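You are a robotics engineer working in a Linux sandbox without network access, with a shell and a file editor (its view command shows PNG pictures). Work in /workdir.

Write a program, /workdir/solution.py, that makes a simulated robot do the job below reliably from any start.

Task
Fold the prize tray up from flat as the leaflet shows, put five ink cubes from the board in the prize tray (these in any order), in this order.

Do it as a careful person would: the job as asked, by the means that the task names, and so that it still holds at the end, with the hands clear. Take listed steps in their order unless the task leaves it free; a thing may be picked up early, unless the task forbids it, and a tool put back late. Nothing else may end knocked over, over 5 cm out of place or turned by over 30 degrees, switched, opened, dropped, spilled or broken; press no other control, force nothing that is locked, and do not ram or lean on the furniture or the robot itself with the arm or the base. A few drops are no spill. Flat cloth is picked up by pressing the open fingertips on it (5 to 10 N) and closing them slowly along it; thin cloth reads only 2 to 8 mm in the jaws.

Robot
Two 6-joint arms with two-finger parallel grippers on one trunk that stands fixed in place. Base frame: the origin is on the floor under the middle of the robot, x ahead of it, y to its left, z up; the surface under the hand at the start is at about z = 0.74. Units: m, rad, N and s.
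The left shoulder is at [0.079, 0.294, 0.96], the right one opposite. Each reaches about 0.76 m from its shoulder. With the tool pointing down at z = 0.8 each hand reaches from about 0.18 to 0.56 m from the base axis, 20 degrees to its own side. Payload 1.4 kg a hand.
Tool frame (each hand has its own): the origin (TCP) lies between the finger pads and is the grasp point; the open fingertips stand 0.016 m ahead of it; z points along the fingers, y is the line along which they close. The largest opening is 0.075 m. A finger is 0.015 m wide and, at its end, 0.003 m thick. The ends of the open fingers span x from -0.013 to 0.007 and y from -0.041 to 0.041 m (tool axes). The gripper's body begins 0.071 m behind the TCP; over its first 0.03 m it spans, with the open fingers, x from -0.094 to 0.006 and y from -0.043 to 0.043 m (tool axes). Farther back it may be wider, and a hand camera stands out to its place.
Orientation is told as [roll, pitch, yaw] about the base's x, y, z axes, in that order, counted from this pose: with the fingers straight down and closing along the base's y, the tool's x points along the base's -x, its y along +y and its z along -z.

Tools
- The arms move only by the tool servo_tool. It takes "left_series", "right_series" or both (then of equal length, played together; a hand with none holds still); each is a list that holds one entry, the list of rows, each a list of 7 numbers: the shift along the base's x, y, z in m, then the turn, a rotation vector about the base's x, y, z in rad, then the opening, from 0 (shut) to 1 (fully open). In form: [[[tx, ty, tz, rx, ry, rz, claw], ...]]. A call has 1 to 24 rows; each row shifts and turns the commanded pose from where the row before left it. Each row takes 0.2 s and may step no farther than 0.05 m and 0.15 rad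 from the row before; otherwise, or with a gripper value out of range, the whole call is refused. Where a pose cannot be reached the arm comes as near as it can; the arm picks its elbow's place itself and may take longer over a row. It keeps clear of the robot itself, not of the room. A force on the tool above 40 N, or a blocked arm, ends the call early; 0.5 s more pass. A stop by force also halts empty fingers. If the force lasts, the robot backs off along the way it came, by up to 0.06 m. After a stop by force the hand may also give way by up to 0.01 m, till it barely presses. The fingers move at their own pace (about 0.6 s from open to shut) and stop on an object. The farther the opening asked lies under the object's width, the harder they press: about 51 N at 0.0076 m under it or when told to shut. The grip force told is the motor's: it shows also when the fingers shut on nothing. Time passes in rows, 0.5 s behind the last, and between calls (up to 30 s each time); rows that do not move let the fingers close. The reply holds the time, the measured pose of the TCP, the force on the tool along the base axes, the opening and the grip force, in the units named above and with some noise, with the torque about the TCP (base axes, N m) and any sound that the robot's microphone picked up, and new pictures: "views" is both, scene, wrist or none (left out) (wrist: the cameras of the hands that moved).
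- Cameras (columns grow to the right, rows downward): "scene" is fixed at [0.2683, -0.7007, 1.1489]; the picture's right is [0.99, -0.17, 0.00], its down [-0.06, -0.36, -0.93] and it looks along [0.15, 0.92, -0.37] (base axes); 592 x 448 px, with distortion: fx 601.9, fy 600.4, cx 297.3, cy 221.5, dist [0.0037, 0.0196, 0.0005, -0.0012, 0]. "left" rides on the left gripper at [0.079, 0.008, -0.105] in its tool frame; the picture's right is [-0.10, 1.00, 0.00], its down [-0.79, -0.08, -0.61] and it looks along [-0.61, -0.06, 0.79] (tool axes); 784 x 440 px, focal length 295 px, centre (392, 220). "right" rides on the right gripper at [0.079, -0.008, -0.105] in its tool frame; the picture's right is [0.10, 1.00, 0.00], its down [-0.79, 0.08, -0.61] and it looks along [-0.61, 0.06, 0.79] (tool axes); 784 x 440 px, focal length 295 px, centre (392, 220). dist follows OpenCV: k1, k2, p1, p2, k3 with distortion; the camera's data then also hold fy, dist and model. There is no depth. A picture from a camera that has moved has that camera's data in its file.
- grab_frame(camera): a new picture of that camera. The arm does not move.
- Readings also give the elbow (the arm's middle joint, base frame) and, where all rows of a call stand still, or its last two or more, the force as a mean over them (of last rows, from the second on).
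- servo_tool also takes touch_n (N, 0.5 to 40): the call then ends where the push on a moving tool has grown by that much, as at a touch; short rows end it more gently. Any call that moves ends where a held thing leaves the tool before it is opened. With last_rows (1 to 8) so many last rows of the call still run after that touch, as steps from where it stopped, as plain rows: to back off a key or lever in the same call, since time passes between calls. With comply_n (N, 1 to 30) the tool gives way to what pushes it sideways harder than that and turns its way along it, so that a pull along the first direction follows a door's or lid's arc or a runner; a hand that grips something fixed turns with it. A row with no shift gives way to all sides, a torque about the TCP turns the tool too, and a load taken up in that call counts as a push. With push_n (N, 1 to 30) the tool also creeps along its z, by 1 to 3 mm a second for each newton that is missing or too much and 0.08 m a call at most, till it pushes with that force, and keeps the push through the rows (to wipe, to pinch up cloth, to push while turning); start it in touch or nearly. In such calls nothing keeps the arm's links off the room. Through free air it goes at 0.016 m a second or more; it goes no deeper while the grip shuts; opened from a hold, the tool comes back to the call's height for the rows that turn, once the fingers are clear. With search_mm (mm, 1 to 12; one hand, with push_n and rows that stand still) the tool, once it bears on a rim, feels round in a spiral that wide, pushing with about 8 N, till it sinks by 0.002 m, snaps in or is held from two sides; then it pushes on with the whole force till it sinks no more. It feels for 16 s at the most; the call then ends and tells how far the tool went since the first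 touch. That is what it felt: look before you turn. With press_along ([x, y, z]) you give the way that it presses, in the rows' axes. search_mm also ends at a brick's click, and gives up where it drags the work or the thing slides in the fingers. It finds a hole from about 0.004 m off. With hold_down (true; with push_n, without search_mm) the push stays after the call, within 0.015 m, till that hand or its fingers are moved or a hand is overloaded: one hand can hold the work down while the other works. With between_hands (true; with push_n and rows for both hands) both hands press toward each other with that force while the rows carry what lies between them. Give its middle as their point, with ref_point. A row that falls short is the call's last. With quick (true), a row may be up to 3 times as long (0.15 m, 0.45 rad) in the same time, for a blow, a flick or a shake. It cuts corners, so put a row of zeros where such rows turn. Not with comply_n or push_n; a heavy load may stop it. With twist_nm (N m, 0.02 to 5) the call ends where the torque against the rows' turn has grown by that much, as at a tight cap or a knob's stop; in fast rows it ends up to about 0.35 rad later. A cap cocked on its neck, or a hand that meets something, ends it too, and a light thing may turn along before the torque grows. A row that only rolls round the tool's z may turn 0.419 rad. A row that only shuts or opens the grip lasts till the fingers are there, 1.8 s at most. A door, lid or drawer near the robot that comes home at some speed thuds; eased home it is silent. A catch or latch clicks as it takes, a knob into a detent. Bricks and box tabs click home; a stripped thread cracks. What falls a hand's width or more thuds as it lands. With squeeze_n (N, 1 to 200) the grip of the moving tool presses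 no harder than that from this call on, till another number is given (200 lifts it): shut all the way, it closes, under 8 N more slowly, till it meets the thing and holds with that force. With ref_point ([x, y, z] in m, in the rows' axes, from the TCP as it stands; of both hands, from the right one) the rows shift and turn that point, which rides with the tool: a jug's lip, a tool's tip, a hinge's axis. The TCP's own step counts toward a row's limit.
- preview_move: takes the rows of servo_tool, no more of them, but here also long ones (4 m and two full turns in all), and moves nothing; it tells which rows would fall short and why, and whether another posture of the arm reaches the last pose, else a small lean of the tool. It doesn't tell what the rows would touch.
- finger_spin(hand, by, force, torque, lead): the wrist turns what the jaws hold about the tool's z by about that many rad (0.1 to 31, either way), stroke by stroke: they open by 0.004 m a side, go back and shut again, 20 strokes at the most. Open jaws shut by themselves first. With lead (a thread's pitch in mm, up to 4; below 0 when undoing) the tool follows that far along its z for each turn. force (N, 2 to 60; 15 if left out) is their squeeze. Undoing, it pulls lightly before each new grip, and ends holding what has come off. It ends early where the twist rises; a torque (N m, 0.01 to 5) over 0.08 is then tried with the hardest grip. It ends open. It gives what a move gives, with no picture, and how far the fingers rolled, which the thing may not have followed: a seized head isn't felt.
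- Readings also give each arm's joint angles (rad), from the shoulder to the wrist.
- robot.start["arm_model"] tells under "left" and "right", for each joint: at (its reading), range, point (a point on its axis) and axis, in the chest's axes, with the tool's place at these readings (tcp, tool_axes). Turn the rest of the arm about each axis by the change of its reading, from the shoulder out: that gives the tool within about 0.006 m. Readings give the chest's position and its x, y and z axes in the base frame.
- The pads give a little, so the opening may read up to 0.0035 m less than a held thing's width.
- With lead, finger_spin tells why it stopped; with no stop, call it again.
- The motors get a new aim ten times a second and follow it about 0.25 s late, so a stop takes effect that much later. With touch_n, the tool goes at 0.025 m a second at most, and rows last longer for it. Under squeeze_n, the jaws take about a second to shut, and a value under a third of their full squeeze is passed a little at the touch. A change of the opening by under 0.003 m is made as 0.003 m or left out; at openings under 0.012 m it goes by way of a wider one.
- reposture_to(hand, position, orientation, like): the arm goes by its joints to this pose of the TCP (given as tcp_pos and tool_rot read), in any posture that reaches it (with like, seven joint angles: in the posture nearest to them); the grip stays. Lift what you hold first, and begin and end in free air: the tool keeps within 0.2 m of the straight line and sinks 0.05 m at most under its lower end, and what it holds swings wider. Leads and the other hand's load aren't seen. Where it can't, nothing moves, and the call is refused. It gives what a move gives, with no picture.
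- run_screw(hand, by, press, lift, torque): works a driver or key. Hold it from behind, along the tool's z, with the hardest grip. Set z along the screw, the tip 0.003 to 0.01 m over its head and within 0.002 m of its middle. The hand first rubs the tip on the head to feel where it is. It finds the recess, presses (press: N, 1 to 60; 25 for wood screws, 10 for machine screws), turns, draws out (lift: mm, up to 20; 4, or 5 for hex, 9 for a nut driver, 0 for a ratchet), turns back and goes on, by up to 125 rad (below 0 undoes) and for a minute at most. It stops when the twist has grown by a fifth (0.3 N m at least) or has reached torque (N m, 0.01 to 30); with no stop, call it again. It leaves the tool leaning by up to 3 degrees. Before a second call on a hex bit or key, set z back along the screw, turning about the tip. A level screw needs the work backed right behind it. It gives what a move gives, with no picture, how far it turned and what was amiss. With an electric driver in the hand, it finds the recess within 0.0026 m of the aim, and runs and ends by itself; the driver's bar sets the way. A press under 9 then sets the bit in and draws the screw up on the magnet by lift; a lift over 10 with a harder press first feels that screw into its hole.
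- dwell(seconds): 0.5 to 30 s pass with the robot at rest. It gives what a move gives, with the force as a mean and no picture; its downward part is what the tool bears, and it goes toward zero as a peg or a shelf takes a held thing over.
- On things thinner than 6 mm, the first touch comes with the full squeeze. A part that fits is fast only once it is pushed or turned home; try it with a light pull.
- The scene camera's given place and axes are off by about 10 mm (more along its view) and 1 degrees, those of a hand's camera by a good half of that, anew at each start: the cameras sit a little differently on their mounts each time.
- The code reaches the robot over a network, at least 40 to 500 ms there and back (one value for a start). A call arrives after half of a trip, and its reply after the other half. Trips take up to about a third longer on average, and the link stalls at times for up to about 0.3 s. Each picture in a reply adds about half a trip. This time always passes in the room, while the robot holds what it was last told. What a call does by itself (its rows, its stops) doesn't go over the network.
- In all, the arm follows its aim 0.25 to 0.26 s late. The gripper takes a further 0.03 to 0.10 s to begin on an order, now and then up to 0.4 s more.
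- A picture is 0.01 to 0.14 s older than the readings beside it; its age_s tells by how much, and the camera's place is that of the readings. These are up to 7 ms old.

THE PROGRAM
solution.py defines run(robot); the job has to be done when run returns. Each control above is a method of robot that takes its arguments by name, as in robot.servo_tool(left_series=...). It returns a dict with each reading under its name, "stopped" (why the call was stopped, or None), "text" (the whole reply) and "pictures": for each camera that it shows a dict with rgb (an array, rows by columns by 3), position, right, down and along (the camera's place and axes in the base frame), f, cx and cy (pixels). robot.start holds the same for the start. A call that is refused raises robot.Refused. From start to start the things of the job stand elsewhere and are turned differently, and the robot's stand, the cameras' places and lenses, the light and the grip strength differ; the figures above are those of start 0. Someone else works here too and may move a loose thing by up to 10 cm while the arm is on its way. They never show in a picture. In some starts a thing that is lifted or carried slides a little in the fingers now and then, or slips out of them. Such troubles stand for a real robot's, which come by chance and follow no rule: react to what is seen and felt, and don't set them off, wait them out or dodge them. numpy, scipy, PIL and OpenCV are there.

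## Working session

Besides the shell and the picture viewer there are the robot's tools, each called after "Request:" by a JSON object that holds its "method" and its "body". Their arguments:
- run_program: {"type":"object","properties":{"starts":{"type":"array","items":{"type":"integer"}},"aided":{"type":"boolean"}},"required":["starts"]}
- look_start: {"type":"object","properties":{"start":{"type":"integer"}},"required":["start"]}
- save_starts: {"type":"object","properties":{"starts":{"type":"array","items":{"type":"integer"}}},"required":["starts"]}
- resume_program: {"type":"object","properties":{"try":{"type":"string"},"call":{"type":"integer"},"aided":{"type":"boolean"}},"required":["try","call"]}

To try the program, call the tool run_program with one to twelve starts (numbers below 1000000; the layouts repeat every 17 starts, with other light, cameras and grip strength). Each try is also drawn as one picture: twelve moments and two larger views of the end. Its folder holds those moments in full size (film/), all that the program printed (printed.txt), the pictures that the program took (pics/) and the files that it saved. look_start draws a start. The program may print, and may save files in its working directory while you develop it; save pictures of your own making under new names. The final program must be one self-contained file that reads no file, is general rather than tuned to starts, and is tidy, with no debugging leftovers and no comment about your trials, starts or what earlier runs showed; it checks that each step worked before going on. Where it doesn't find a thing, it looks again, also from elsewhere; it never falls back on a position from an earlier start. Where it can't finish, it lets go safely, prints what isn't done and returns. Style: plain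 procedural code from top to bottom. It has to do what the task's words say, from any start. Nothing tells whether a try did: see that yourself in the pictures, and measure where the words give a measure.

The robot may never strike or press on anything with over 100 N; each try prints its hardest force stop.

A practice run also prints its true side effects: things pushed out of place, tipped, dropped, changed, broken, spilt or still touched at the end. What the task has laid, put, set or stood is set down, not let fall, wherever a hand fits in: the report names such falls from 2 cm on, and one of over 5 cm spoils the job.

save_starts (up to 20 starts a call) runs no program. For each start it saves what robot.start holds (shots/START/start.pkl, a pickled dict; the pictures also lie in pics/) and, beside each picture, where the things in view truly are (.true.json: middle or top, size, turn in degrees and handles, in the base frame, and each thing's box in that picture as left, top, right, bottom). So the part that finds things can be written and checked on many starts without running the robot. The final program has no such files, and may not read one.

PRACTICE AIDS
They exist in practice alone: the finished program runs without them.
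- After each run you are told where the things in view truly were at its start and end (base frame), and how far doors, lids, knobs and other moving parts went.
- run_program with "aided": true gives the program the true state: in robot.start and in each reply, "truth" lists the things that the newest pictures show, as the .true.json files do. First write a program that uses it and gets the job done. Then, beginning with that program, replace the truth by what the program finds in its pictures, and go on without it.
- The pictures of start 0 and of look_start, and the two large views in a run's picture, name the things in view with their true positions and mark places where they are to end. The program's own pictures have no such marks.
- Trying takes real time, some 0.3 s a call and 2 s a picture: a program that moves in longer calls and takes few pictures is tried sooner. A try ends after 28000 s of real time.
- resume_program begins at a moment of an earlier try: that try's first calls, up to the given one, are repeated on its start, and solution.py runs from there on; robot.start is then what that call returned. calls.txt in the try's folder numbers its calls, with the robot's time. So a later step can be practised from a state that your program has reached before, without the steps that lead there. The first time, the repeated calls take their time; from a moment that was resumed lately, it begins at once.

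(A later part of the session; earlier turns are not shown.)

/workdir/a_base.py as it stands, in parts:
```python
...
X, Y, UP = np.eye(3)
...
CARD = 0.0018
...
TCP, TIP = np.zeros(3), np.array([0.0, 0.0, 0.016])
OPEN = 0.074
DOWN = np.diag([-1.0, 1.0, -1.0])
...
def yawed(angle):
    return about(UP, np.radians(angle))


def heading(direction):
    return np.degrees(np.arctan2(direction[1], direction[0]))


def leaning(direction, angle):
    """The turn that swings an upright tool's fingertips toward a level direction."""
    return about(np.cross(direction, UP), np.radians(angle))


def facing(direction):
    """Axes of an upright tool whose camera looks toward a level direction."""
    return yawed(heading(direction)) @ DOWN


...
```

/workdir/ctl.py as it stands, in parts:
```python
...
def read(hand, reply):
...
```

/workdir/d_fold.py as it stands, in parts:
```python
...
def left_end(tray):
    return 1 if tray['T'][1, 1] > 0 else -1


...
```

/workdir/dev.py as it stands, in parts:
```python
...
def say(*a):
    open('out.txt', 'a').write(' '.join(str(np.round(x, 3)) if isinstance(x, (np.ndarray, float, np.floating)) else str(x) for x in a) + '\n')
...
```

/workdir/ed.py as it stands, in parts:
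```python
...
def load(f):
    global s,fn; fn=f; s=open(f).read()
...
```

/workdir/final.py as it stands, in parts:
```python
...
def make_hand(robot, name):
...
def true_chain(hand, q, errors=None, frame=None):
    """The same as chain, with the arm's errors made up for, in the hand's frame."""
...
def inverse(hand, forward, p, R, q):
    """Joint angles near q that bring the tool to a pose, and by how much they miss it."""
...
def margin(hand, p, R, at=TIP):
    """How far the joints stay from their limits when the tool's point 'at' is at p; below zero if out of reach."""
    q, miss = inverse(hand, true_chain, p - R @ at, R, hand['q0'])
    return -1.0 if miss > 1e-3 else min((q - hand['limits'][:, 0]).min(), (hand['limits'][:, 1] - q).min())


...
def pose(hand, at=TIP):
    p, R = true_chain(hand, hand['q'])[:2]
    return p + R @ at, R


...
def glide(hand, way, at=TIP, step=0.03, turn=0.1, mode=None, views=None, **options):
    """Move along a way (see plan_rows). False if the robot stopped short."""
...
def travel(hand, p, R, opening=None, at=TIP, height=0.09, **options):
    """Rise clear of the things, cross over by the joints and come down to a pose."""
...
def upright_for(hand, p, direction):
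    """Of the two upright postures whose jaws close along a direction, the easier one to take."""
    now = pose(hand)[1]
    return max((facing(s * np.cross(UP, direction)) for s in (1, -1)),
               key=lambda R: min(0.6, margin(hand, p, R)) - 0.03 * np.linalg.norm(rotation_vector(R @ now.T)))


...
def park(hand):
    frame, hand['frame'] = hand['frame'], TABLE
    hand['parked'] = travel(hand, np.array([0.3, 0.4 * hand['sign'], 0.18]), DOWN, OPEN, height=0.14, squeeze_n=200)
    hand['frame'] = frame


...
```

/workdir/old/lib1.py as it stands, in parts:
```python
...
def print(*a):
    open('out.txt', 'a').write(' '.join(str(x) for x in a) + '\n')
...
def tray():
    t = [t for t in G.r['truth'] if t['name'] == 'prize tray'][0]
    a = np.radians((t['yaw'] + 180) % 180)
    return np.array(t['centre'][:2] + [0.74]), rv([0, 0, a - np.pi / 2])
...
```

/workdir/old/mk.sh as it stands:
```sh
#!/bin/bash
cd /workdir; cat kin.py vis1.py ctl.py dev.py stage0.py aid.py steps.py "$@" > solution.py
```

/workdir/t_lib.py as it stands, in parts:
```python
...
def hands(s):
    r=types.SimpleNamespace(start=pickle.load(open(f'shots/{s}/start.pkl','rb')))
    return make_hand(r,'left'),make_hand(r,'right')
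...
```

```bash
cd /workdir; cat e_cubes.py f_run.py dev.py h.sh
```

```text
# ---------------------------------------------------------------- the ink cubes
# A cube is a frame on the table: 'c' is the middle of its top face.

SLOTS = [np.array([x, y, CARD + CUBE_HEIGHT]) for y in (0.048, 0, -0.048) for x in (-0.024, 0.024)]
GRIP_DEPTH, GRIP_OPENING, CARRY_HEIGHT = 0.013, 0.05, 0.075


def fit_label(view, c, T):
    """Refine a cube's pose on the edges of its label; None if they don't show."""
    corners = np.array([[1, 1, 0], [-1, 1, 0], [-1, -1, 0], [1, -1, 0], [1, 1, 0]]) * LABEL / 2
    points, directions = points_along(corners[::-1], 0.002, 0.002)
    image = view['rgb'].min(2)

    def label(x):
        return seen_from(view, c + x[:3], about(UP, x[3]) @ T)

    x = np.zeros(4)
    for reach in (4, 2, 2):
        pixels, across = normals(label(x), points, directions)
        edges, rise = find_edges(image, pixels, across, reach)
        good = (rise > 0.08 * sample(image, edges + across)) & (sample(view['clear'], edges) > 0.99)
        x, misfits, _ = solve(lambda x: 3 * ((project(label(x), points) - edges) * across).sum(1)[good],
                              x, np.zeros(4), np.array([0.02, 0.02, 0.007, 0.2]), 1.5)
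    return dict(c=c + x[:3], T=about(UP, x[3]) @ T) if np.sum(np.abs(misfits) < 2.5) > 0.55 * len(points) else None


def search_cubes(view, centre, reach):
    """The cubes that show around a place, by their coloured square labels in white rims."""
    cell = 0.001
    steps = np.arange(-reach, reach, cell)
    grid = plane(centre[0] + steps, centre[1] + steps, centre[2])
    pixels = project(view, grid)
    rgb = sample(view['rgb'], pixels) + 10
    red, green, blue = np.moveaxis(rgb, 2, 0)
    colour = (1 - rgb.min(2) / rgb.max(2)) * (sample(view['clear'], pixels) > 0.99)
    teal = (red < 0.75 * green) & (np.abs(blue - green) < 0.25 * green)
    offsets = plane(np.arange(-23, 24) * cell, np.arange(-23, 24) * cell, 0.0)
    yaws, scores = np.arange(-45, 45, 7.5), []
    for yaw in yaws:
        sides = []
        for k in range(4):
            out, along = np.moveaxis((offsets @ yawed(yaw + 90 * k))[..., :2], 2, 0)
            inner, rim = (np.maximum(0, 1 - np.abs(out - at) / 0.0013) * (np.abs(along) < 0.011) for at in (LABEL / 2 - 0.002, LABEL / 2 + 0.0017))
            sides.append(cv2.filter2D(colour * ~teal, -1, inner / inner.sum()) - cv2.filter2D(colour, -1, rim / rim.sum()))
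        scores.append(np.min(sides, 0))
    score, cubes = np.max(scores, 0), []
    for i, j in np.argwhere((score > 0.07) & (score == cv2.dilate(score, np.ones((31, 31), np.uint8)))):
        cube = fit_label(view, grid[i, j], yawed(yaws[np.argmax([layer[i, j] for layer in scores])]))
        if cube: cube['score'] = score[i, j]  # DEV
        cubes += [cube] if cube else []
    return cubes


def add_new(cubes, seen):
    for cube in seen:
        if all(np.linalg.norm((cube['c'] - other['c'])[:2]) > 0.027 for other in cubes):
            cubes.append(cube)


def depth_in(points):
    """How far points that are given in the tray's frame lie inside its walls; below zero outside."""
    return (BOX[0] - np.abs(points[..., :2])).min(-1)


def to_tray(tray, points):
    return (TABLE['c'] + points - tray['c']) @ tray['T']


def to_table(tray, cube):
    return dict(c=tray['c'] + tray['T'] @ cube['c'] - TABLE['c'], T=tray['T'] @ cube['T'])


def take_turn(hands, hand):
    """Get the other hand out of the way."""
    for other in hands:
        if other is not hand and not other['parked']:
            park(other)


def cubes_in_tray(hands, tray):
    """Look into the tray from several stands. Gives the cubes in it, in its frame."""
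    hand = hands[int(tray['c'][1] < 0.08)]
    take_turn(hands, hand)
    hand['frame'], cubes = tray, []
    for x, y, pitch in ((0, 0, 0), (0.02, 0.04, -15), (0, -0.04, -15), (-0.03, 0, 5)):
        go_near(hand, tray['T'].T @ [x, y, 0.12], tray['T'].T @ leaning(X, pitch) @ DOWN, OPEN, squeeze_n=200)
        view = track(hand, tray)
        if not view:
            find_again(hand, tray)
            continue
        add_new(cubes, [cube for cube in search_cubes(view, SLOTS[0] * UP, 0.1) if depth_in(cube['c']) > 0])
        say('inside', DEV['track'], [(cube['c'] * 1000).round().tolist() for cube in cubes])  # DEV
        if len(cubes) == CUBES:
            break
    return cubes


def find_cubes(hands, tray, wanted):
    """Look the table over, stand by stand, until the wanted number of cubes outside the tray is known."""
    cubes = []
    stands = ((0.4, 0.14, 0), (0.5, 0.2, 12), (0.49, 0.04, 12), (0.31, 0.18, -15), (0.33, 0.03, -15), (0.42, 0.3, 0), (0.54, 0.12, 25))
    for hand, (x, y, pitch) in itertools.product(hands[::-1], stands):
        take_turn(hands, hand)
        hand['frame'] = TABLE
        go_near(hand, np.array([x, y * hand['sign'], 0.14]), leaning(X, pitch) @ DOWN, OPEN, height=0.12, squeeze_n=200)
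        seen = search_cubes(take_view(hand), np.r_[pose(hand)[0][:2] + [0.02, 0], BOARD + CUBE_HEIGHT], 0.18)
        add_new(cubes, [cube for cube in seen if depth_in(to_tray(tray, cube['c'])) < 0])
        say(DEV['n'], 'cubes', [np.r_[cube['c'] * 1000, 100 * cube['score']].round().tolist() for cube in cubes])  # DEV
        if len(cubes) >= wanted:
            break
    return cubes


def ease(hand, frame, top, direction, lean):
    """How well a hand reaches a cube whose top is at a place, looking and leaning in a direction; below zero if not at all."""
    hand['frame'], R = frame, leaning(direction, lean) @ facing(direction)
    spare = margin(hand, top - GRIP_DEPTH * UP, R)
    if spare > 0:
        spare = min(spare, margin(hand, np.r_[top[:2], CARRY_HEIGHT], R))
    nearest = min((frame['c'] + frame['T'] @ (top + R @ point))[0] for point in (hand['mount']['eye'], [-0.094, 0, -0.1]))
    return min(spare - 0.06, 0.35) - 4 * max(0, 0.2 - nearest)


def hindrance(tray, cube, others, direction, lean):
    """How much the tray's walls and other cubes are in the way of the open fingers at a cube."""
    R = leaning(direction, lean) @ facing(direction)
    finger = points_along(FINGER, 0.004)[0] + GRIP_OPENING / 2 * Y - TIP
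    points = cube['c'] - GRIP_DEPTH * UP + np.vstack([finger, finger * [1, -1, 1]]) @ R.T
    depths = depth_in(to_tray(tray, points[points[:, 2] < WALL + 0.003]))
    at_wall = depths.min(initial=1) < 0.004 and depths.max(initial=-1) > -0.002
    tips = [cube['c'] + s * 0.028 * R[:, 1] for s in (-1, 1)]
    return at_wall + 0.2 * any(np.linalg.norm(other['c'] - tip) < 0.028 for other in others if other is not cube for tip in tips)


def plan_transfer(hands, tray, cubes, others, slot):
    """The easiest way to bring one of the cubes to a slot, or None."""
    plans = []
    for hand, lean in itertools.product(hands, (0, 12, 22, 30)):
        picks = []
        for cube, k in itertools.product(cubes, range(4)):
            direction = yawed(90 * k) @ cube['T'][:, 0]
            picks.append((ease(hand, TABLE, cube['c'], direction, lean) - hindrance(tray, cube, cubes + others, direction, lean), cube, direction))
        pick = max(picks, key=lambda option: option[0], default=(-1,))
        if pick[0] > 0:
            put = max((ease(hand, tray, slot, yawed(yaw + skew) @ X, lean) - 0.002 * abs(skew), yaw + skew)
                      for yaw in range(0, 360, 90) for skew in (0, -18, 18))
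            plans.append(dict(ease=min(pick[0], put[0]) * (1 - lean / 60), hand=hand, lean=lean, cube=pick[1], to_pick=pick[2],
                              slot=slot, to_put=yawed(put[1]) @ X))
    return max((plan for plan in plans if plan['ease'] > 0), key=lambda plan: plan['ease'], default=None)


def plan_transfers(hands, tray, loose, inside):
    """Share the loose cubes out among the free slots, from the left, as far as the hands reach."""
    plans = []
    for slot in sorted(SLOTS, key=lambda slot: -slot @ tray['T'][1]):
        if len(inside) + len(plans) < CUBES and all(np.abs(slot - cube['c'])[:2].max() > 0.038 for cube in inside):
            left_over = [cube for cube in loose if all(cube is not plan['cube'] for plan in plans)]
            plan = plan_transfer(hands, tray, left_over, [to_table(tray, cube) for cube in inside], slot)
            plans += [plan] if plan else []
    return plans


def holds_cube(hand):
    return 'taken from' in hand and 0.026 < hand['width'] < 0.038 and hand['grip'] > 8


def look_closely(hand, top, R):
    """Bring the open hand above a cube. Gives the cubes seen there; as a label may glare, from the sides too if need be."""
    travel(hand, top + 0.045 * UP, R, GRIP_OPENING, views='wrist', squeeze_n=200)
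    seen = search_cubes(take_view(hand), top, 0.045)
    for aside in (0.06, -0.06):
        if not seen and go_near(hand, top + 0.06 * UP + aside * R[:, 1], R):
            seen = search_cubes(take_view(hand), top, 0.045)
            travel(hand, top + 0.045 * UP, R)
    return seen


def pick_up(hand, cube, direction, lean):
    """Look at a cube from close by, grip it and lift it. False if it isn't there or isn't held."""
    hand['frame'] = TABLE
    for _ in range(3):
        R = leaning(direction, lean) @ facing(direction)
        seen = look_closely(hand, cube['c'], R)
        if not seen:
            return False
        before = cube['c']
        cube.update(min(seen, key=lambda other: np.linalg.norm(other['c'] - before)))
        direction = max((yawed(90 * k) @ cube['T'][:, 0] for k in range(4)), key=lambda axis: axis @ direction)
        say(DEV['n'], 'cube', cube['c'] * 1000, before * 1000, cube['score'])  # DEV
        if np.linalg.norm((cube['c'] - before)[:2]) < 0.015:
            break
    R, grip = leaning(direction, lean) @ facing(direction), cube['c'] - GRIP_DEPTH * UP
    hand['taken from'] = cube['c'], R
    if place(hand, cube['c'] + 0.012 * UP, R) and place(hand, grip, R, step=0.012, tag='at cube') and pose(hand)[0][2] < grip[2] + 0.005:
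        glide(hand, [(None, None, 0.0), (), ()], squeeze_n=35, tag='gripped')
    if not holds_cube(hand):
        glide(hand, [(None, None, GRIP_OPENING), (), ()], squeeze_n=200)
    return glide(hand, [(np.r_[pose(hand)[0][:2], CARRY_HEIGHT], R)], mode='free', step=0.02, tag='lifted') and holds_cube(hand)


def set_down(hand, top, R):
    """Lower the held cube until it stands with its top at a place, and let it go. False if it meets something on the way."""
    grip = top - GRIP_DEPTH * UP
    if not (place(hand, grip + 0.045 * UP, R) and place(hand, grip + 0.006 * UP, R, step=0.012, tag='low')):
        return False
    stands = holds_cube(hand) and pose(hand)[0][2] < grip[2] + 0.014
    if stands:
        glide(hand, [(grip, None, None, -4 * UP), ()], step=0.005, tag='down')
        glide(hand, [(*pose(hand), None, -1 * UP), ()])
        glide(hand, [(None, None, 0.042), (), ()], tag='opened')
    glide(hand, [(np.r_[pose(hand)[0][:2], CARRY_HEIGHT], R, None, 0 * UP)], step=0.015, tag='risen')
    return stands


def put_in(hand, tray, slot, direction, lean):
    """Carry the held cube over a slot, make sure of the tray's place and set the cube down there."""
    hand['frame'], R = tray, leaning(direction, lean) @ facing(direction)
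    for _ in range(4):
        if ease(hand, tray, slot, direction, lean) < -0.04:
            break
        travel(hand, np.r_[slot[:2], CARRY_HEIGHT], R, height=CARRY_HEIGHT, views='wrist', tag='over')
        if not holds_cube(hand):
            break
        view = track(hand, tray)
        say('tray', DEV['track'])  # DEV
        if not view:
            find_again(hand, tray)
        elif view['moved'] < 0.012 and set_down(hand, slot, R):
            tray['filled'].append(slot)
            return True
    return False


def bring_nearer(hands, tray):
    """Slide the tray toward where both hands reach into it, as far as the table is free."""
    way = np.linspace(tray['c'], [0.37, 0.1, TABLE['c'][2]], 9)
    clear = room_at(tray, way[:, None] + np.c_[BOX, np.zeros(4)] @ tray['T'].T).min(1) > 0.005
    take_turn(hands, hands[0])
    hands[0]['frame'] = tray
    carry(hands[0], tray, way[np.flatnonzero(np.r_[True, clear[1:]])[-1]], 0)


def put_back(hand):
    """Return a cube that is still held to where it was taken from."""
    hand['frame'] = TABLE
    for _ in range(3):
        if holds_cube(hand):
            top, R = hand['taken from']
            travel(hand, np.r_[top[:2], CARRY_HEIGHT], R, height=CARRY_HEIGHT)
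            set_down(hand, top, R)


def move_cube(hands, tray, plan):
    """Bring a cube to its slot. False if that went amiss."""
    hand, cube, lean = plan['hand'], plan['cube'], plan['lean']
    say('plan', hand['name'], plan['ease'], lean, cube['c'], heading(plan['to_pick']), plan['slot'], heading(tray['T'] @ plan['to_put']))  # DEV
    take_turn(hands, hand)
    done = pick_up(hand, cube, plan['to_pick'], lean) and put_in(hand, tray, plan['slot'], plan['to_put'], lean)
    put_back(hand)
    return done


def reseat(hands, tray, inside):
    """If more cubes lie in the tray than were set down there, one has fallen in: take it up and set it down. True if so."""
    filled = tray['filled']
    if len(inside) <= len(filled):
        return False
    *others, fallen = sorted(inside, key=lambda cube: min((np.linalg.norm(cube['c'] - slot) for slot in filled), default=0))
    say('reseat', fallen['c'])  # DEV
    if not any(move_cube(hands, tray, plan) for plan in plan_transfers(hands, tray, [to_table(tray, fallen)], others)):
        filled.append(fallen['c'])
    return True


def fill_tray(hands, tray):
    tray['filling'] = True
    for attempt in range(7):
        inside = cubes_in_tray(hands, tray)
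        if reseat(hands, tray, inside):
            continue
        if len(inside) >= CUBES:
            return
        loose = find_cubes(hands, tray, CUBES - len(inside))
        if not loose:
            break
        plans = plan_transfers(hands, tray, loose, inside)
        if len(plans) < min(len(loose), CUBES - len(inside)) and attempt % 2 == 0:
            bring_nearer(hands, tray)
            continue
        for plan in plans:
            if not move_cube(hands, tray, plan):
                break
    raise ValueError('only %d ink cubes are seen in the tray' % len(inside))
# ---------------------------------------------------------------- the job

def clear_hands(hands):
    """Set a held cube down, let go of everything else and move both hands out of the way."""
    for hand, release in zip(hands, (withdraw, release_floor)):
        for step in (put_back, release, park):
            try:
                if not hand['parked']:
                    step(hand)
            except (ValueError, hand['robot'].Refused) as trouble:
                print('The %s hand has trouble getting clear: %s.' % (hand['name'], trouble))
                crash()  # DEV


def persist(hands, step, *arguments):
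    """Try a step several times, with the hands taken away in between; each step goes on from what it then sees."""
    for tries_left in range(7, -1, -1):
        try:
            return step(*arguments)
        except (ValueError, hands[0]['robot'].Refused) as trouble:
            crash()  # DEV
            if not tries_left:
                raise
            print('Trying again, as %s.' % trouble)
            clear_hands(hands)


def run(robot):
    hands = left, right = make_hand(robot, 'left'), make_hand(robot, 'right')
    undone = 'The tray is not folded and the ink cubes are not in it'
    try:
        tray = persist(hands, survey, left, right)
        save_state('cal', left, right, tray)  # DEV
        persist(hands, raise_long_walls, left, tray)
        save_state('walls', left, right, tray)  # DEV
        first = left_end(tray)
        for end in (first, -first):
            persist(hands, fold_end, left, right, tray, end)
            save_state('end%d' % (1 + (end != first)), left, right, tray)  # DEV
        undone = 'The tray is folded, but not all of the ink cubes are in it'
        DEV['cubes'] = True  # DEV
        persist(hands, fill_tray, hands, tray)
        print('The tray is folded and latched, and the five ink cubes are in it.')
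        say('DONE', DEV['n'])  # DEV
    except (ValueError, TimeoutError, robot.Refused) as trouble:
        print('%s: %s.' % (undone, trouble))
    clear_hands(hands)
import pickle, os, time
DEV = dict(n=0, truth=[], known={}, tray=None, t0=time.time(), pics=0)
def say(*a):
    open('out.txt', 'a').write(' '.join(str(np.round(x, 3)) if isinstance(x, (np.ndarray, float, np.floating)) else str(x) for x in a) + '\n')
def tr():
    T = {t['name']: t for t in DEV['truth']}
    s = ''
    if 'prize tray' in T: s += '%d,%d,%d ' % (*[round(1000 * v) for v in T['prize tray']['centre'][:2]], T['prize tray']['yaw']) + ('t%s ' % T['prize tray']['tilt'] if T['prize tray']['tilt'] else '')
    for k, t in sorted(DEV['known'].items()):
        if 'now' in t and abs(t['now']) > 2.5: s += ''.join(w[0] for w in k.split()[2:]) + (':%.0f ' if k in T else ':(%.0f) ') % t['now']
    if DEV.get('cubes'): s = s.split(' ')[0] + ' ' + ' '.join('%d,%d,%d' % (*[round(1000 * v) for v in t['centre'][:2]], 1000 * t['centre'][2] - 730) + ('t%s' % t['tilt'] if t['tilt'] else '') for t in DEV['truth'] if t['name'] == 'ink cube')
    return s
def log(hand, reply, tag, at, qgoal):
    DEV['n'] += 1
    if 'truth' in reply: DEV['truth'] = reply['truth']; DEV['known'].update({t['name']: t for t in reply['truth']})
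    if qgoal is None: return
    p, R = pose(hand, at); g, Rg = true_chain(hand, qgoal)[:2]; g = g + Rg @ at
    f = lambda v: ','.join('%.0f' % x for x in v)
    extra = [l for l in reply['text'].split('\n') if 'out of reach' in l or 'heard' in l]
    if tag or extra or reply['stopped']:
        say(DEV['n'], tag, hand['name'][0], 'at', f(p * 1000), 'e', f((p - g) * 1000), 'F', f(hand['frame']['T'].T @ reply[hand['name'] + '_wrist_force']), 'w%.1f' % (hand['width'] * 1000), 'H%.0f' % reply['right_wrist_force'][2] if hand['name'] == 'left' else '', ('STOP ' + reply['stopped'][:70]) if reply['stopped'] else '', *[e[:200] for e in extra], '|', tr())
def plain(t): return {k: v for k, v in t.items() if k not in ('robot', 'reply', 'frame')} if isinstance(t, dict) else t
def keep(hand, view):
    os.makedirs('k', exist_ok=True)
    cv2.imwrite('k/%04d.jpg' % DEV['n'], hand['reply']['pictures'][hand['name']]['rgb'][..., ::-1], [cv2.IMWRITE_JPEG_QUALITY, 97, cv2.IMWRITE_JPEG_SAMPLING_FACTOR, cv2.IMWRITE_JPEG_SAMPLING_FACTOR_444])
    pickle.dump(dict(hand=plain(hand), frame={k: v for k, v in hand['frame'].items() if k not in ('print', 'room')}, truth=hand['reply'].get('truth'), known=DEV['known'], focus=DEV.get('focus')), open('k/%04d.pkl' % DEV['n'], 'wb'))
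def save_state(name, *things):
    pickle.dump((DEV['n'], DEV['known'], [plain(t) for t in things]), open(name + '.pkl', 'wb')); say('STATE', name, 'call', DEV['n'], 'real %d' % (time.time() - DEV['t0']), 'cpu %d' % time.process_time())
def resume(robot, path, n=None):
    DEV['n'], DEV['known'], (L, R, tray) = pickle.load(open(path, 'rb'))
    DEV['n'] = n or DEV['n']
    DEV['truth'] = robot.start.get('truth', []); DEV['known'].update({t['name']: t for t in DEV['truth']})
    tray.setdefault('clicks', {-1: 0, 1: 0})
    for h in (L, R):
        h.update(robot=robot, frame=tray, parked=False); take_readings(h, robot.start); h['reply'] = dict(robot.start, pictures={})
        if n and h is L: forget_command(h)
    return L, R, tray
def crash():
    import traceback
    say('CRASH', traceback.format_exc()[-900:])
cv2.setNumThreads(1)
AIDED = False
def compare(tray, ends):
    K = DEV['known']
    if 'prize tray' not in K: return say(DEV['n'], '==', seen_text(tray))
    f = 1 if yawed(K['prize tray']['yaw'] - 90)[:, 1] @ tray['T'][:, 1] > 0 else -1
    a = lambda n: K.get('prize tray ' + n, {}).get('now', 0.0)
    S, N = {-f: 'back', f: 'front'}, {-f: 'left', f: 'right'}
    true = dict(wall={s: a(S[s] + ' wall') for s in S}, ear={(s, e): a('%s %s ear' % (N[e], S[s])) for s in S for e in N},
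                end={e: (a(N[e] + ' outer wall'), a(N[e] + ' wall top') + a(N[e] + ' inner wall')) for e in N})
    bad = [abs(true['wall'][s] - tray['wall'][s]) for s in S] + [abs(true['ear'][s, e] - tray['ear'][s, e]) for s in S for e in ends] + [abs(x - y) for e in ends for x, y in zip(true['end'][e], tray['end'][e])]
    say(DEV['n'], '==', tr(), *(['SEEN', seen_text(tray)] if max(bad) > 7 else ['v%d,%d' % tray['end'][e] for e in ends]))
    if AIDED: tray.update(true)
def seen_text(tray):
    return 'w %d %d' % (tray['wall'][-1], tray['wall'][1]) + ''.join(' [%+d: e %d %d o %d c %d]' % (e, tray['ear'][-1, e], tray['ear'][1, e], *tray['end'][e]) for e in (-1, 1))
#!/bin/bash
# h.sh [from] [to] [exclude]: newest run(s), compact, stale marked
cd /workdir; b=$(ls runs | sort | tail -1); awk -v a=${1:-0} -v b=${2:-99999} '$1 ~ /^[0-9]+$/ {n=$1} n>=a && n<=b' runs/${R:-$b}/out.txt | grep -v "ear down\| up \| start \|^$ ${3:+\|$3}" | sed -E 's/STOP stopped in row ([0-9]+) \((left|right) hand\): (.{22}).*\|/STOP\1 \3 |/; s/ l at [0-9,-]+ / /; s/\(([0-9-]+)\)/\1?/g; s/ ([lr])be:(89|90)\?? [lr]fe:(89|90)\?? [lr]iw:9[0-9]\?? [lr]ow:(89|90)\?? [lr]wt:8[3-9]\??/ \1OK/; s/ H(1[5-9]|2[0-2]) / /; s/\| [0-9]+,[0-9-]+,[0-9-]+/|/; s/ [a-z]+:-[0-9]+\??//g; s/ [bf]w:[0-9]+\?//g; s/  +/ /g' | cut -c1-${W:-150}
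```

```bash
cd /workdir; cat runs/075_start91/printed.txt | head -40; grep -n "STATE walls" runs/075_start91/out.txt; awk '/STATE walls/{f=1} f' runs/075_start91/out.txt | head -90 | cut -c1-220
```

```text
Trying again, as the right hand cannot reach a place that it needs.
The right hand has trouble getting clear: the right hand cannot reach a place that it needs.
The right hand has trouble getting clear: the right hand cannot reach a place that it needs.
Trying again, as the right hand cannot reach a place that it needs.
The right hand has trouble getting clear: the right hand cannot reach a place that it needs.
The right hand has trouble getting clear: the right hand cannot reach a place that it needs.
Trying again, as the right hand cannot reach a place that it needs.
The right hand has trouble getting clear: the right hand cannot reach a place that it needs.
The right hand has trouble getting clear: the right hand cannot reach a place that it needs.
Trying again, as the right hand cannot reach a place that it needs.
The right hand has trouble getting clear: the right hand cannot reach a place that it needs.
The right hand has trouble getting clear: the right hand cannot reach a place that it needs.
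Trying again, as the right hand cannot reach a place that it needs.
The right hand has trouble getting clear: the right hand cannot reach a place that it needs.
The right hand has trouble getting clear: the right hand cannot reach a place that it needs.
Trying again, as the right hand cannot reach a place that it needs.
The right hand has trouble getting clear: the right hand cannot reach a place that it needs.
The right hand has trouble getting clear: the right hand cannot reach a place that it needs.
Trying again, as the right hand cannot reach a place that it needs.
The right hand has trouble getting clear: the right hand cannot reach a place that it needs.
The right hand has trouble getting clear: the right hand cannot reach a place that it needs.
The tray is not folded and the ink cubes are not in it: the right hand cannot reach a place that it needs.
The right hand has trouble getting clear: the right hand cannot reach a place that it needs.
The right hand has trouble getting clear: the right hand cannot reach a place that it needs.
111:STATE walls call 400 real 858 cpu 55
STATE walls call 400 real 858 cpu 55
402 == 384,276,-91 bw:80 fw:80 
CRASH n step(*arguments)
  File "solution.py", line 1225, in fold_end
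    if hold_floor(right, tray, end):
       ~~~~~~~~~~^^^^^^^^^^^^^^^^^^
  File "solution.py", line 1029, in hold_floor
    and place(hand, spot + 0.007 * UP, R) and glide(hand, [(spot,), (None, None, None, -15 * UP)], step=0.005, tag='hold %d' % lean))
        ~~~~~^^^^^^^^^^^^^^^^^^^^^^^^^^^^
  File "solution.py", line 265, in place
    if not glide(hand, [(p, R, opening)], at, mode='free', **options):
           ~~~~~^^^^^^^^^^^^^^^^^^^^^^^^^^^^^^^^^^^^^^^^^^^^^^^^^^^^^
  File "solution.py", line 245, in glide
    rows, states = plan_rows(hand, way, at, step, turn, mode)
                   ~~~~~~~~~^^^^^^^^^^^^^^^^^^^^^^^^^^^^^^^^^
  File "solution.py", line 227, in plan_rows
    raise ValueError('the %s hand cannot reach a place that it needs' % hand['name'])
ValueError: the right hand cannot reach a place that it needs

407 away l at 376,450,123 e -0,-0,0 F -2,-1,-0 w74.3 H2  | 384,276,-91 bw:(80) fw:80 
dropped [2.7, 4.4, 2.5]
CRASH ~~^^^^^^
  File "solution.py", line 1053, in release_floor
    park(holder)
    ~~~~^^^^^^^^
  File "solution.py", line 322, in park
    hand['parked'] = travel(hand, np.array([0.3, 0.4 * hand['sign'], 0.18]), DOWN, OPEN, height=0.14, squeeze_n=200)
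                     ~~~~~~^^^^^^^^^^^^^^^^^^^^^^^^^^^^^^^^^^^^^^^^^^^^^^^^^^^^^^^^^^^^^^^^^^^^^^^^^^^^^^^^^^^^^^^^^
  File "solution.py", line 287, in travel
    return glide(hand, way[int(pose(hand, at)[0][2] > height):] + [(p, R)] + rest, at, step=0.04, turn=0.14, mode='free', **options)
  File "solution.py", line 245, in glide
    rows, states = plan_rows(hand, way, at, step, turn, mode)
                   ~~~~~~~~~^^^^^^^^^^^^^^^^^^^^^^^^^^^^^^^^^
  File "solution.py", line 227, in plan_rows
    raise ValueError('the %s hand cannot reach a place that it needs' % hand['name'])
ValueError: the right hand cannot reach a place that it needs

CRASH nt call last):
  File "solution.py", line 1536, in clear_hands
    step(hand)
    ~~~~^^^^^^
  File "solution.py", line 322, in park
    hand['parked'] = travel(hand, np.array([0.3, 0.4 * hand['sign'], 0.18]), DOWN, OPEN, height=0.14, squeeze_n=200)
                     ~~~~~~^^^^^^^^^^^^^^^^^^^^^^^^^^^^^^^^^^^^^^^^^^^^^^^^^^^^^^^^^^^^^^^^^^^^^^^^^^^^^^^^^^^^^^^^^
  File "solution.py", line 287, in travel
    return glide(hand, way[int(pose(hand, at)[0][2] > height):] + [(p, R)] + rest, at, step=0.04, turn=0.14, mode='free', **options)
  File "solution.py", line 245, in glide
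    rows, states = plan_rows(hand, way, at, step, turn, mode)
                   ~~~~~~~~~^^^^^^^^^^^^^^^^^^^^^^^^^^^^^^^^^
  File "solution.py", line 227, in plan_rows
    raise ValueError('the %s hand cannot reach a place that it needs' % hand['name'])
ValueError: the right hand cannot reach a place that it needs

411  l at -3,5,116 e -23,50,-4 F 5,-1,0 w74.3 H-1 STOP stopped in row 3 (left hand): the arm was blocked (arm near the other  | 384,276,-91 bw:80 fw:80 
412 == 384,276,-91 bw:80 fw:80 
CRASH ^^^^^^^^^^^^^^^^^^^^^^^^^^^^^^^^^^^^^^^^^^^^^^^^^^^^^^^^^^^^^^^^^^^^^^^^^^^^^^^^^^^^^^^^^^^^^
  File "solution.py", line 1028, in <genexpr>
    return (any(travel(hand, spot - 0.07 * R[:, 2], R, 0.0, views='wrist', squeeze_n=200) and still_there(hand, tray) for _ in range(2))
                ~~~~~~^^^^^^^^^^^^^^^^^^^^^^^^^^^^^^^^^^^^^^^^^^^^^^^^^^^^^^^^^^^^^^^^^^^
  File "solution.py", line 287, in travel
    return glide(hand, way[int(pose(hand, at)[0][2] > height):] + [(p, R)] + rest, at, step=0.04, turn=0.14, mode='free', **options)
  File "solution.py", line 245, in glide
    rows, states = plan_rows(hand, way, at, step, turn, mode)
                   ~~~~~~~~~^^^^^^^^^^^^^^^^^^^^^^^^^^^^^^^^^
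  File "solution.py", line 227, in plan_rows
    raise ValueError('the %s hand cannot reach a place that it needs' % hand['name'])
ValueError: the right hand cannot reach a place that it needs

416 away l at 378,443,124 e -0,0,0 F 0,0,-2 w74.3 H0  | 384,276,-91 bw:(80) fw:80 
dropped [-0.6, -0.9, 0.0]
CRASH ~~^^^^^^
  File "solution.py", line 1053, in release_floor
    park(holder)
    ~~~~^^^^^^^^
  File "solution.py", line 322, in park
    hand['parked'] = travel(hand, np.array([0.3, 0.4 * hand['sign'], 0.18]), DOWN, OPEN, height=0.14, squeeze_n=200)
                     ~~~~~~^^^^^^^^^^^^^^^^^^^^^^^^^^^^^^^^^^^^^^^^^^^^^^^^^^^^^^^^^^^^^^^^^^^^^^^^^^^^^^^^^^^^^^^^^
  File "solution.py", line 287, in travel
    return glide(hand, way[int(pose(hand, at)[0][2] > height):] + [(p, R)] + rest, at, step=0.04, turn=0.14, mode='free', **options)
  File "solution.py", line 245, in glide
    rows, states = plan_rows(hand, way, at, step, turn, mode)
                   ~~~~~~~~~^^^^^^^^^^^^^^^^^^^^^^^^^^^^^^^^^
  File "solution.py", line 227, in plan_rows
    raise ValueError('the %s hand cannot reach a place that it needs' % hand['name'])
ValueError: the right hand cannot reach a place that it needs

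CRASH nt call last):
  File "solution.py", line 1536, in clear_hands
    step(hand)
    ~~~~^^^^^^
```

```bash
cd /workdir; ls runs/075_start91/k | tail -20; sed -n 400,420p runs/075_start91/calls.txt | cut -c1-260; cat t_lib.py; tail -5 runs/075_start91/out.txt | cut -c1-200
```

```text
0428.jpg
0428.pkl
0430.jpg
0430.pkl
0437.jpg
0437.pkl
0439.jpg
0439.pkl
0446.jpg
0446.pkl
0448.jpg
0448.pkl
0455.jpg
0455.pkl
0457.jpg
0457.pkl
0464.jpg
0464.pkl
0466.jpg
0466.pkl
400 944.6 s servo_tool
401 948.8 s servo_tool
402 951.2 s servo_tool
403 953.9 s servo_tool
404 958.7 s servo_tool
405 960.1 s servo_tool
406 961.4 s servo_tool
407 962.4 s servo_tool
408 964.6 s servo_tool
409 965.9 s dwell
410 968.3 s servo_tool
411 969.9 s servo_tool
412 974.0 s servo_tool
413 978.7 s servo_tool
414 980.0 s servo_tool
415 981.4 s servo_tool
416 982.3 s servo_tool
417 984.5 s servo_tool
418 985.8 s dwell
419 988.3 s servo_tool
420 990.1 s servo_tool
import pickle,glob,types,sys,os
for f in 'a_base.py b_arm.py c_see.py d_fold.py e_cubes.py f_run.py dev.py'.split(): exec(compile(open(f).read(),f,'exec'))
def keep(*a): pass
def say(*a): print(*a)
def hands(s):
    r=types.SimpleNamespace(start=pickle.load(open(f'shots/{s}/start.pkl','rb')))
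    return make_hand(r,'left'),make_hand(r,'right')
def load_view(d,n,frame=None):
    k=pickle.load(open(f'{d}/k/{n:04d}.pkl','rb')); h=k['hand']; h['frame']=frame or k['frame']
    h['reply']=dict(pictures={h['name']:dict(rgb=np.ascontiguousarray(cv2.imread(f'{d}/k/{n:04d}.jpg')[...,::-1]))})
    return take_view(h),k
def tile(ims,cols,name='v/a.png',size=1600):
    while len(ims)%cols: ims.append(ims[0]*0)
    im=np.vstack([np.hstack(ims[i:i+cols]) for i in range(0,len(ims),cols)])
    s=min(1,size/im.shape[1],size/im.shape[0]); cv2.imwrite(name,cv2.resize(im,None,fx=s,fy=s,interpolation=cv2.INTER_AREA))
                   ~~~~~~~~~^^^^^^^^^^^^^^^^^^^^^^^^^^^^^^^^^
  File "solution.py", line 227, in plan_rows
    raise ValueError('the %s hand cannot reach a place that it needs' % hand['name'])
ValueError: the right hand cannot reach a place that it needs
```

```bash
cd /workdir; ls runs/075_start91/k | grep pkl | tr '\n' ' ' | tail -c 300; cat > t_91.py <<'E'
exec(open('t_lib.py').read())
np.set_printoptions(precision=3,suppress=True,linewidth=150)
k=pickle.load(open('runs/075_start91/k/0404.pkl','rb')); h=k['hand']; h['frame']=k['frame']; tray=k['frame']
print(h['name'],h['q'],h['aim'],h['limits'].T, h['errors'])
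print(pose(h), tray['c'], heading(tray['T'][:,0]))
end=left_end(tray)
for lean in (26,32,38):
    spot=-0.066*end*Y+CARD*UP
    R = leaning(yawed(-25) @ (end * Y), lean) @ facing(end * X)
    print(lean, margin(h,spot,R), margin(h,spot-0.07*R[:,2],R), inverse(h,true_chain,spot-R@TIP,R,h['q0']), inverse(h,true_chain,spot-0.07*R[:,2]-R@TIP,R,h['q0']))
E
python3 t_91.py
```

```text
kl 0361.pkl 0362.pkl 0368.pkl 0369.pkl 0370.pkl 0376.pkl 0377.pkl 0378.pkl 0384.pkl 0385.pkl 0386.pkl 0391.pkl 0392.pkl 0393.pkl 0399.pkl 0400.pkl 0401.pkl 0402.pkl 0404.pkl 0410.pkl 0412.pkl 0419.pkl 0421.pkl 0428.pkl 0430.pkl 0437.pkl 0439.pkl 0446.pkl 0448.pkl 0455.pkl 0457.pkl 0464.pkl 0466.pkl right [0.898 1.432 0.025 1.332 1.445 0.86 ] [0.904 0.984 1.069 0.636 1.446 0.903] [[-2.583 -1.536  0.3   -1.536  0.035 -2.059]
 [ 3.019  2.059  3.054  1.536  3.107  2.059]] [-0.     0.001 -0.009 -0.008  0.018  0.045 -0.009 -0.004  0.001 -0.    -0.015  0.001  0.     0.     0.001  0.002  0.008  0.014]
(array([-0.004, -0.09 ,  0.094]), array([[-0.99 , -0.052,  0.131],
       [-0.007,  0.946,  0.323],
       [-0.141,  0.319, -0.937]])) [0.375 0.271 0.74 ] -0.9834555054811622
26 0.5075047061585554 0.7689792726109139 (array([0.918, 1.246, 0.808, 0.633, 1.452, 0.915]), np.float64(2.4801320411461135e-05)) (array([0.904, 0.984, 1.069, 0.636, 1.446, 0.903]), np.float64(3.508956725278466e-05))
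32 0.7804459194017681 1.0380440886255915 (array([0.911, 1.135, 1.08 , 0.367, 1.431, 0.92 ]), np.float64(2.0774219839848265e-05)) (array([0.894, 0.875, 1.338, 0.373, 1.422, 0.906]), np.float64(1.850789797521741e-06))
38 0.9756772270739584 1.147948212499446 (array([0.905, 1.071, 1.276, 0.132, 1.41 , 0.928]), np.float64(3.99745106428808e-05)) (array([0.884, 0.807, 1.548, 0.128, 1.398, 0.912]), np.float64(8.362953048265514e-06))
```

```bash
cd /workdir; cat mk.sh; cat >> t_91.py <<'E'
L,Rr=hands(0)
st=pickle.load(open('shots/0/start.pkl','rb')); print(st['arm_model']['right']['range'])
hand=h; low,high=hand['limits'].T; at=TIP; height=0.09
lean=26; R = leaning(yawed(-25) @ (end * Y), lean) @ facing(end * X); p=spot-0.07*R[:,2]
def raised(q):
    point, axes = true_chain(hand, q)[:2]
    lack = max(0, height - (point + axes @ at)[2])
    r=inverse(hand, true_chain, point + lack * UP, axes, q); print('  raised',r)
    return np.clip(r[0], low + 0.03, high - 0.03)
q=raised(inverse(hand, true_chain, p - R @ at, R, hand['q0'])[0]); print(q, true_chain(hand,q)[0])
E
python3 t_91.py | tail -4
```

```text
#!/bin/bash
cd /workdir; for f in a_base.py b_arm.py c_see.py d_fold.py e_cubes.py f_run.py dev.py "$@"; do cat $f; echo; echo; done > solution.py; python3 -m py_compile solution.py
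38 0.9756772270739584 1.147948212499446 (array([0.905, 1.071, 1.276, 0.132, 1.41 , 0.928]), np.float64(3.99745106428808e-05)) (array([0.884, 0.807, 1.548, 0.128, 1.398, 0.912]), np.float64(8.362953048265514e-06))
[[-2.58309, 3.01942], [-1.53589, 2.05949], [0.0, 0.0], [0.03491, 3.05433], [-1.53589, 1.53589], [0.03491, 3.10669], [-2.05949, 2.05949]]
  raised (array([0.904, 0.956, 1.019, 0.714, 1.446, 0.902]), np.float64(2.5791236765474933e-05))
[0.904 0.956 1.019 0.714 1.446 0.902] [-0.016 -0.1    0.104]
```

```bash
cd /workdir; cat > x91.py <<'E'
def run(robot):
    left, right = make_hand(robot, 'left'), make_hand(robot, 'right')
    k = pickle.load(open('/workdir/runs/075_start91/k/0404.pkl', 'rb')); tray = k['frame']
    right['errors'] = k['hand']['errors']
    left['errors'] = pickle.load(open('/workdir/runs/075_start91/k/0402.pkl', 'rb'))['hand']['errors']
    park(right); left['frame'] = right['frame'] = tray
    end = left_end(tray)
    travel(left, end * 0.17 * Y + 0.12 * UP, upright_for(left, end * 0.12 * Y, Y), OPEN)
    spot = -0.066 * end * Y + CARD * UP
    R = leaning(yawed(-25) @ (end * Y), 26) @ facing(end * X)
    say('before', right['q'])
    orig = robot.servo_tool
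    def spy(**kw):
        if 'right_series' in kw:
            say('preview', robot.preview_move(right_series=kw['right_series'])['text'][:1500])
            say(np.array(kw['right_series'][0]))
        return orig(**kw)
    right['robot'] = type('P', (), dict(servo_tool=staticmethod(spy)))
    ok = travel(right, spot - 0.07 * R[:, 2], R, 0.0, views='wrist', squeeze_n=200)
    say(ok, right['q'], right['aim'], pose(right)[0]); say(right['reply']['text'])
E
./mk.sh x91.py
```

```text
(no output)
```

Request:
{"method": "run_program", "body": {"starts": [91], "aided": true}}

```text
start 91: the program ran to its end; ended at 12 s after 4 calls; force stops 0; side effects: none; picture: runs/076_start91/film.png
truly, at the start (base frame, m): prize tray middle [0.453, 0.238, 0.741], turned -83.0 degrees; ink cube middle [0.393, -0.052, 0.76], turned -89.0 degrees; prize tray inside top [0.457, 0.238, 0.742], turned -83.0 degrees; ink cube middle [0.474, -0.014, 0.76], turned -87.0 degrees; ink cube middle [0.313, -0.051, 0.76], turned -96.0 degrees; ink cube middle [0.394, 0.026, 0.76], turned -95.0 degrees; ink cube middle [0.314, 0.027, 0.76], turned -88.0 degrees; prize tray front wall middle [0.368, 0.228, 0.741], turned to 0.0 degrees (shut 90.0, open 0.0); board middle [0.394, -0.013, 0.745], turned -91.0 degrees; prize tray left front ear middle [0.355, 0.348, 0.741], turned to 0.0 degrees (shut 90.0, open 0.0); prize tray right front ear middle [0.384, 0.108, 0.741], turned to 0.0 degrees (shut 90.0, open 0.0); prize tray left outer wall middle [0.439, 0.355, 0.741], turned to 0.0 degrees (shut 90.0, open 0.0); leaf-stamped t-shirt middle [0.448, -0.256, 0.77], its own corners (two of the hem, then the upper outer ends) [[0.467, -0.208, 0.742], [0.462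, -0.273, 0.741], [0.465, -0.34, 0.741], [0.409, -0.194, 0.741]], the middle of its top edge [0.437, -0.309, 0.767], 21% lying open; prize tray left wall top middle [0.436, 0.379, 0.741], turned to 0.0 degrees (shut 90.0, open 0.0); prize tray left inner wall middle [0.434, 0.403, 0.741], turned to 0.0 degrees (shut 90.0, open 0.0); prize tray right outer wall middle [0.467, 0.121, 0.741], turned to -0.0 degrees (shut 90.0, open 0.0)
truly, at the end (base frame, m): prize tray middle [0.453, 0.238, 0.741], turned -83.0 degrees; ink cube middle [0.393, -0.052, 0.76], turned -89.0 degrees; prize tray inside top [0.457, 0.238, 0.742], turned -83.0 degrees; ink cube middle [0.474, -0.014, 0.76], turned -87.0 degrees; ink cube middle [0.313, -0.051, 0.76], turned -96.0 degrees; ink cube middle [0.394, 0.026, 0.76], turned -95.0 degrees; ink cube middle [0.314, 0.027, 0.76], turned -88.0 degrees; prize tray front wall middle [0.368, 0.228, 0.741], turned to 0.0 degrees (shut 90.0, open 0.0); prize tray right front ear middle [0.384, 0.108, 0.741], turned to 0.0 degrees (shut 90.0, open 0.0); prize tray right outer wall middle [0.467, 0.121, 0.741], turned to -0.0 degrees (shut 90.0, open 0.0); prize tray left inner wall middle [0.434, 0.403, 0.741], turned to 0.0 degrees (shut 90.0, open 0.0); prize tray right wall top middle [0.47, 0.097, 0.741], turned to -0.0 degrees (shut 90.0, open 0.0); prize tray left wall top middle [0.436, 0.379, 0.741], turned to 0.0 degrees (shut 90.0, open 0.0); prize tray left front ear middle [0.355, 0.348, 0.741], turned to 0.0 degrees (shut 90.0, open 0.0); prize tray left outer wall middle [0.439, 0.355, 0.741], turned to 0.0 degrees (shut 90.0, open 0.0); prize tray right inner wall middle [0.473, 0.073, 0.741], turned to -0.0 degrees (shut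 90.0, open 0.0)
truly, parts that move: prize tray front wall turns from 90 (shut) to 0 (open) degrees: 0 at the start, 0 to 0 on the way, 0 at the end; prize tray left front ear turns from 90 (shut) to 0 (open) degrees: 0 at the start, 0 to 0 on the way, 0 at the end; prize tray right front ear turns from 90 (shut) to 0 (open) degrees: 0 at the start, 0 to 0 on the way, 0 at the end; prize tray left outer wall turns from 90 (shut) to 0 (open) degrees: 0 at the start, 0 to 0 on the way, 0 at the end; prize tray left wall top turns from 90 (shut) to 0 (open) degrees: 0 at the start, 0 to 0 on the way, 0 at the end; prize tray left inner wall turns from 90 (shut) to 0 (open) degrees: 0 at the start, 0 to 0 on the way, 0 at the end; prize tray right outer wall turns from 90 (shut) to 0 (open) degrees: -0 at the start, -0 to -0 on the way, -0 at the end; prize tray left back ear turns from 90 (shut) to 0 (open) degrees: 0 at the start, 0 to 0 on the way, 0 at the end
```

```bash
cd /workdir; cat runs/076_start91/out.txt | cut -c1-600
```

```text
before [-0.31   0.172  1.838  1.146  1.563 -0.35 ]
preview every row is in reach
[[ 0.026  0.022 -0.006  0.005 -0.018 -0.006  0.658]
 [ 0.022  0.02  -0.003  0.003 -0.025 -0.002  0.329]
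 [ 0.022  0.02  -0.003  0.003 -0.025 -0.002  0.   ]
 [ 0.017  0.027 -0.004  0.014 -0.023 -0.001  0.   ]
 [ 0.017  0.027 -0.004  0.014 -0.023 -0.001  0.   ]
 [ 0.017  0.027 -0.004  0.014 -0.023 -0.001  0.   ]
 [ 0.009  0.033 -0.005  0.023 -0.017  0.     0.   ]
 [ 0.009  0.033 -0.005  0.023 -0.017  0.     0.   ]
 [ 0.009  0.033 -0.005  0.023 -0.017  0.     0.   ]
 [-0.     0.037 -0.005  0.03  -0.009  0.002  0.   ]
 [-0.     0.037 -0.005  0.03  -0.009  0.002  0.   ]
 [-0.     0.037 -0.005  0.03  -0.009  0.002  0.   ]
 [-0.01   0.038 -0.005  0.035  0.001  0.004  0.   ]
 [-0.01   0.038 -0.005  0.034  0.001  0.004  0.   ]
 [-0.01   0.038 -0.005  0.034  0.001  0.004  0.   ]
 [-0.016  0.027 -0.004  0.027  0.009  0.005  0.   ]
 [-0.016  0.027 -0.004  0.027  0.009  0.005  0.   ]
 [-0.016  0.027 -0.004  0.027  0.009  0.005  0.   ]
 [-0.016  0.027 -0.004  0.027  0.009  0.005  0.   ]
 [-0.003 -0.003 -0.03  -0.014  0.008 -0.001  0.   ]
 [ 0.     0.     0.     0.     0.     0.     0.   ]
 [ 0.     0.     0.     0.     0.     0.     0.   ]
 [ 0.     0.     0.     0.     0.     0.     0.   ]]
True [0.904 0.961 1.091 0.627 1.445 0.896] [0.904 0.984 1.069 0.636 1.446 0.903] [-0.014 -0.095  0.071]
time: 11.4
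left_tcp_pos: [0.3852, 0.4479, 0.8724]
left_tool_rot: [0.03, -0.007, -0.079]
left_wrist_force: [-4.0, -2.2, 0.0]
left_mean force: [-3.74, -1.45, -0.47]
left_torque: [-0.02, 0.01, 0.03]
left_width: 0.075
left_grip_force: 0.1
left_joint angles: [-0.363, 0.52, 0.0, 1.597, 1.005, 1.595, -0.442]
left_elbow: [0.201, 0.354, 1.189]
right_tcp_pos: [0.3638, 0.1756, 0.8289]
right_tool_rot: [0.441, -0.192, -0.005]
right_wrist_force: [0.1, -0.1, 1.1]
right_mean force: [-0.21, -0.34, 1.85]
right_torque: [-0.09, -0.04, 0.02]
right_width: 0.0
right_grip_force: 45.2
right_joint angles: [0.904, 0.96, 0.0, 1.091, 0.627, 1.443, 0.895]
right_elbow: [0.2061, -0.1139, 1.111]
right joints allow a turn about the tool's z of: [1.047, -2.967]
chest position: [0.0001, 0.0002, 0.9601]
chest axes: [[1.0, 0.0, 0.0], [0.0, 1.0, 0.0], [0.0, 0.0, 1.0]]
```

```bash
cd /workdir; grep STOP runs/075_start91/out.txt | cut -c1-200 | head -30; cat > x91.py <<'E'
def run(robot):
    left, right = make_hand(robot, 'left'), make_hand(robot, 'right')
    park(right)
    travel(left, np.array([0.45, 0.24, 0.03]), DOWN, 0.0)
    for i in range(6):
        ok = glide(left, [(np.array([0.45, 0.24, -0.01]), DOWN, 0.0), (None, None, None, -55 * UP), (), ()], step=0.01, mode='free')
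        r = left['reply']
        say(ok, r['stopped'], r['right_tcp_pos'], r['right_tool_rot'], r['right_joint angles'])
        glide(left, [(np.array([0.45, 0.24, 0.03]), DOWN, 0.0), (), ()], mode='free')
        r = left['reply']
        say('   ', r['right_tcp_pos'], r['right_tool_rot'])
E
./mk.sh x91.py
```

```text
68  l at 76,1,18 e 3,0,2 F 1,0,1 w65.7 H0 STOP stopped in row 3 (left hand): the force on the tool passed its limit a | 449,239,-83 
86 LIFT v7 rest 12.0 wall x1 w66.1 g10 rolled 36 l at 58,2,34 e 4,-2,1 F 2,-0,1 w43.5 H1 STOP stopped in row 7 (left hand): the arm was blocked (hand on something o | 435,237,-80 bw:30 
104 folded 142 in46 l at 43,3,28 e 21,-0,2 F -3,3,3 w59.0 H1 STOP stopped in row 6 (left hand): the force on the tool passed its limit a | 435,236,-80 bw:82 
127 folded 158 in48 l at 30,-1,34 e 7,1,13 F 1,1,1 w45.1 H-0 STOP stopped in row 12 (left hand): the force on the tool passed its limit  | 423,231,-77 bw:98 
151  l at -78,-8,20 e -1,-1,4 F 2,1,3 w66.4 H-0 STOP stopped in row 2 (left hand): the force on the tool passed its limit a | 384,267,-89 bw:82 
176  l at -78,-7,20 e -1,-1,4 F -0,1,5 w66.8 H-0 STOP stopped in row 2 (left hand): the force on the tool passed its limit a | 374,267,-89 bw:82 
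268  l at -77,-0,20 e -2,-1,3 F -1,1,2 w68.3 H1 STOP stopped in row 3 (left hand): the force on the tool passed its limit a | 385,269,-90 bw:81 
305  l at -85,-7,22 e -18,0,5 F 0,1,6 w40.7 H0 STOP stopped in row 2 (left hand): the held thing left the tool; the comman | 372,271,-90 bw:81 
313  l at -79,-2,20 e -3,-2,3 F -1,0,2 w61.7 H1 STOP stopped in row 3 (left hand): the force on the tool passed its limit a | 372,270,-90 bw:81 
342  l at -72,-1,20 e -0,-2,3 F 1,-1,1 w67.2 H0 STOP stopped in row 3 (left hand): the force on the tool passed its limit a | 366,270,-90 bw:81 fw:22 
349  l at -76,1,20 e -3,-1,3 F -0,-0,3 w71.0 H1 STOP stopped in row 2 (left hand): the force on the tool passed its limit a | 366,270,-90 bw:81 fw:22 
411  l at -3,5,116 e -23,50,-4 F 5,-1,0 w74.3 H-1 STOP stopped in row 3 (left hand): the arm was blocked (arm near the other  | 384,276,-91 bw:80 fw:80 
```

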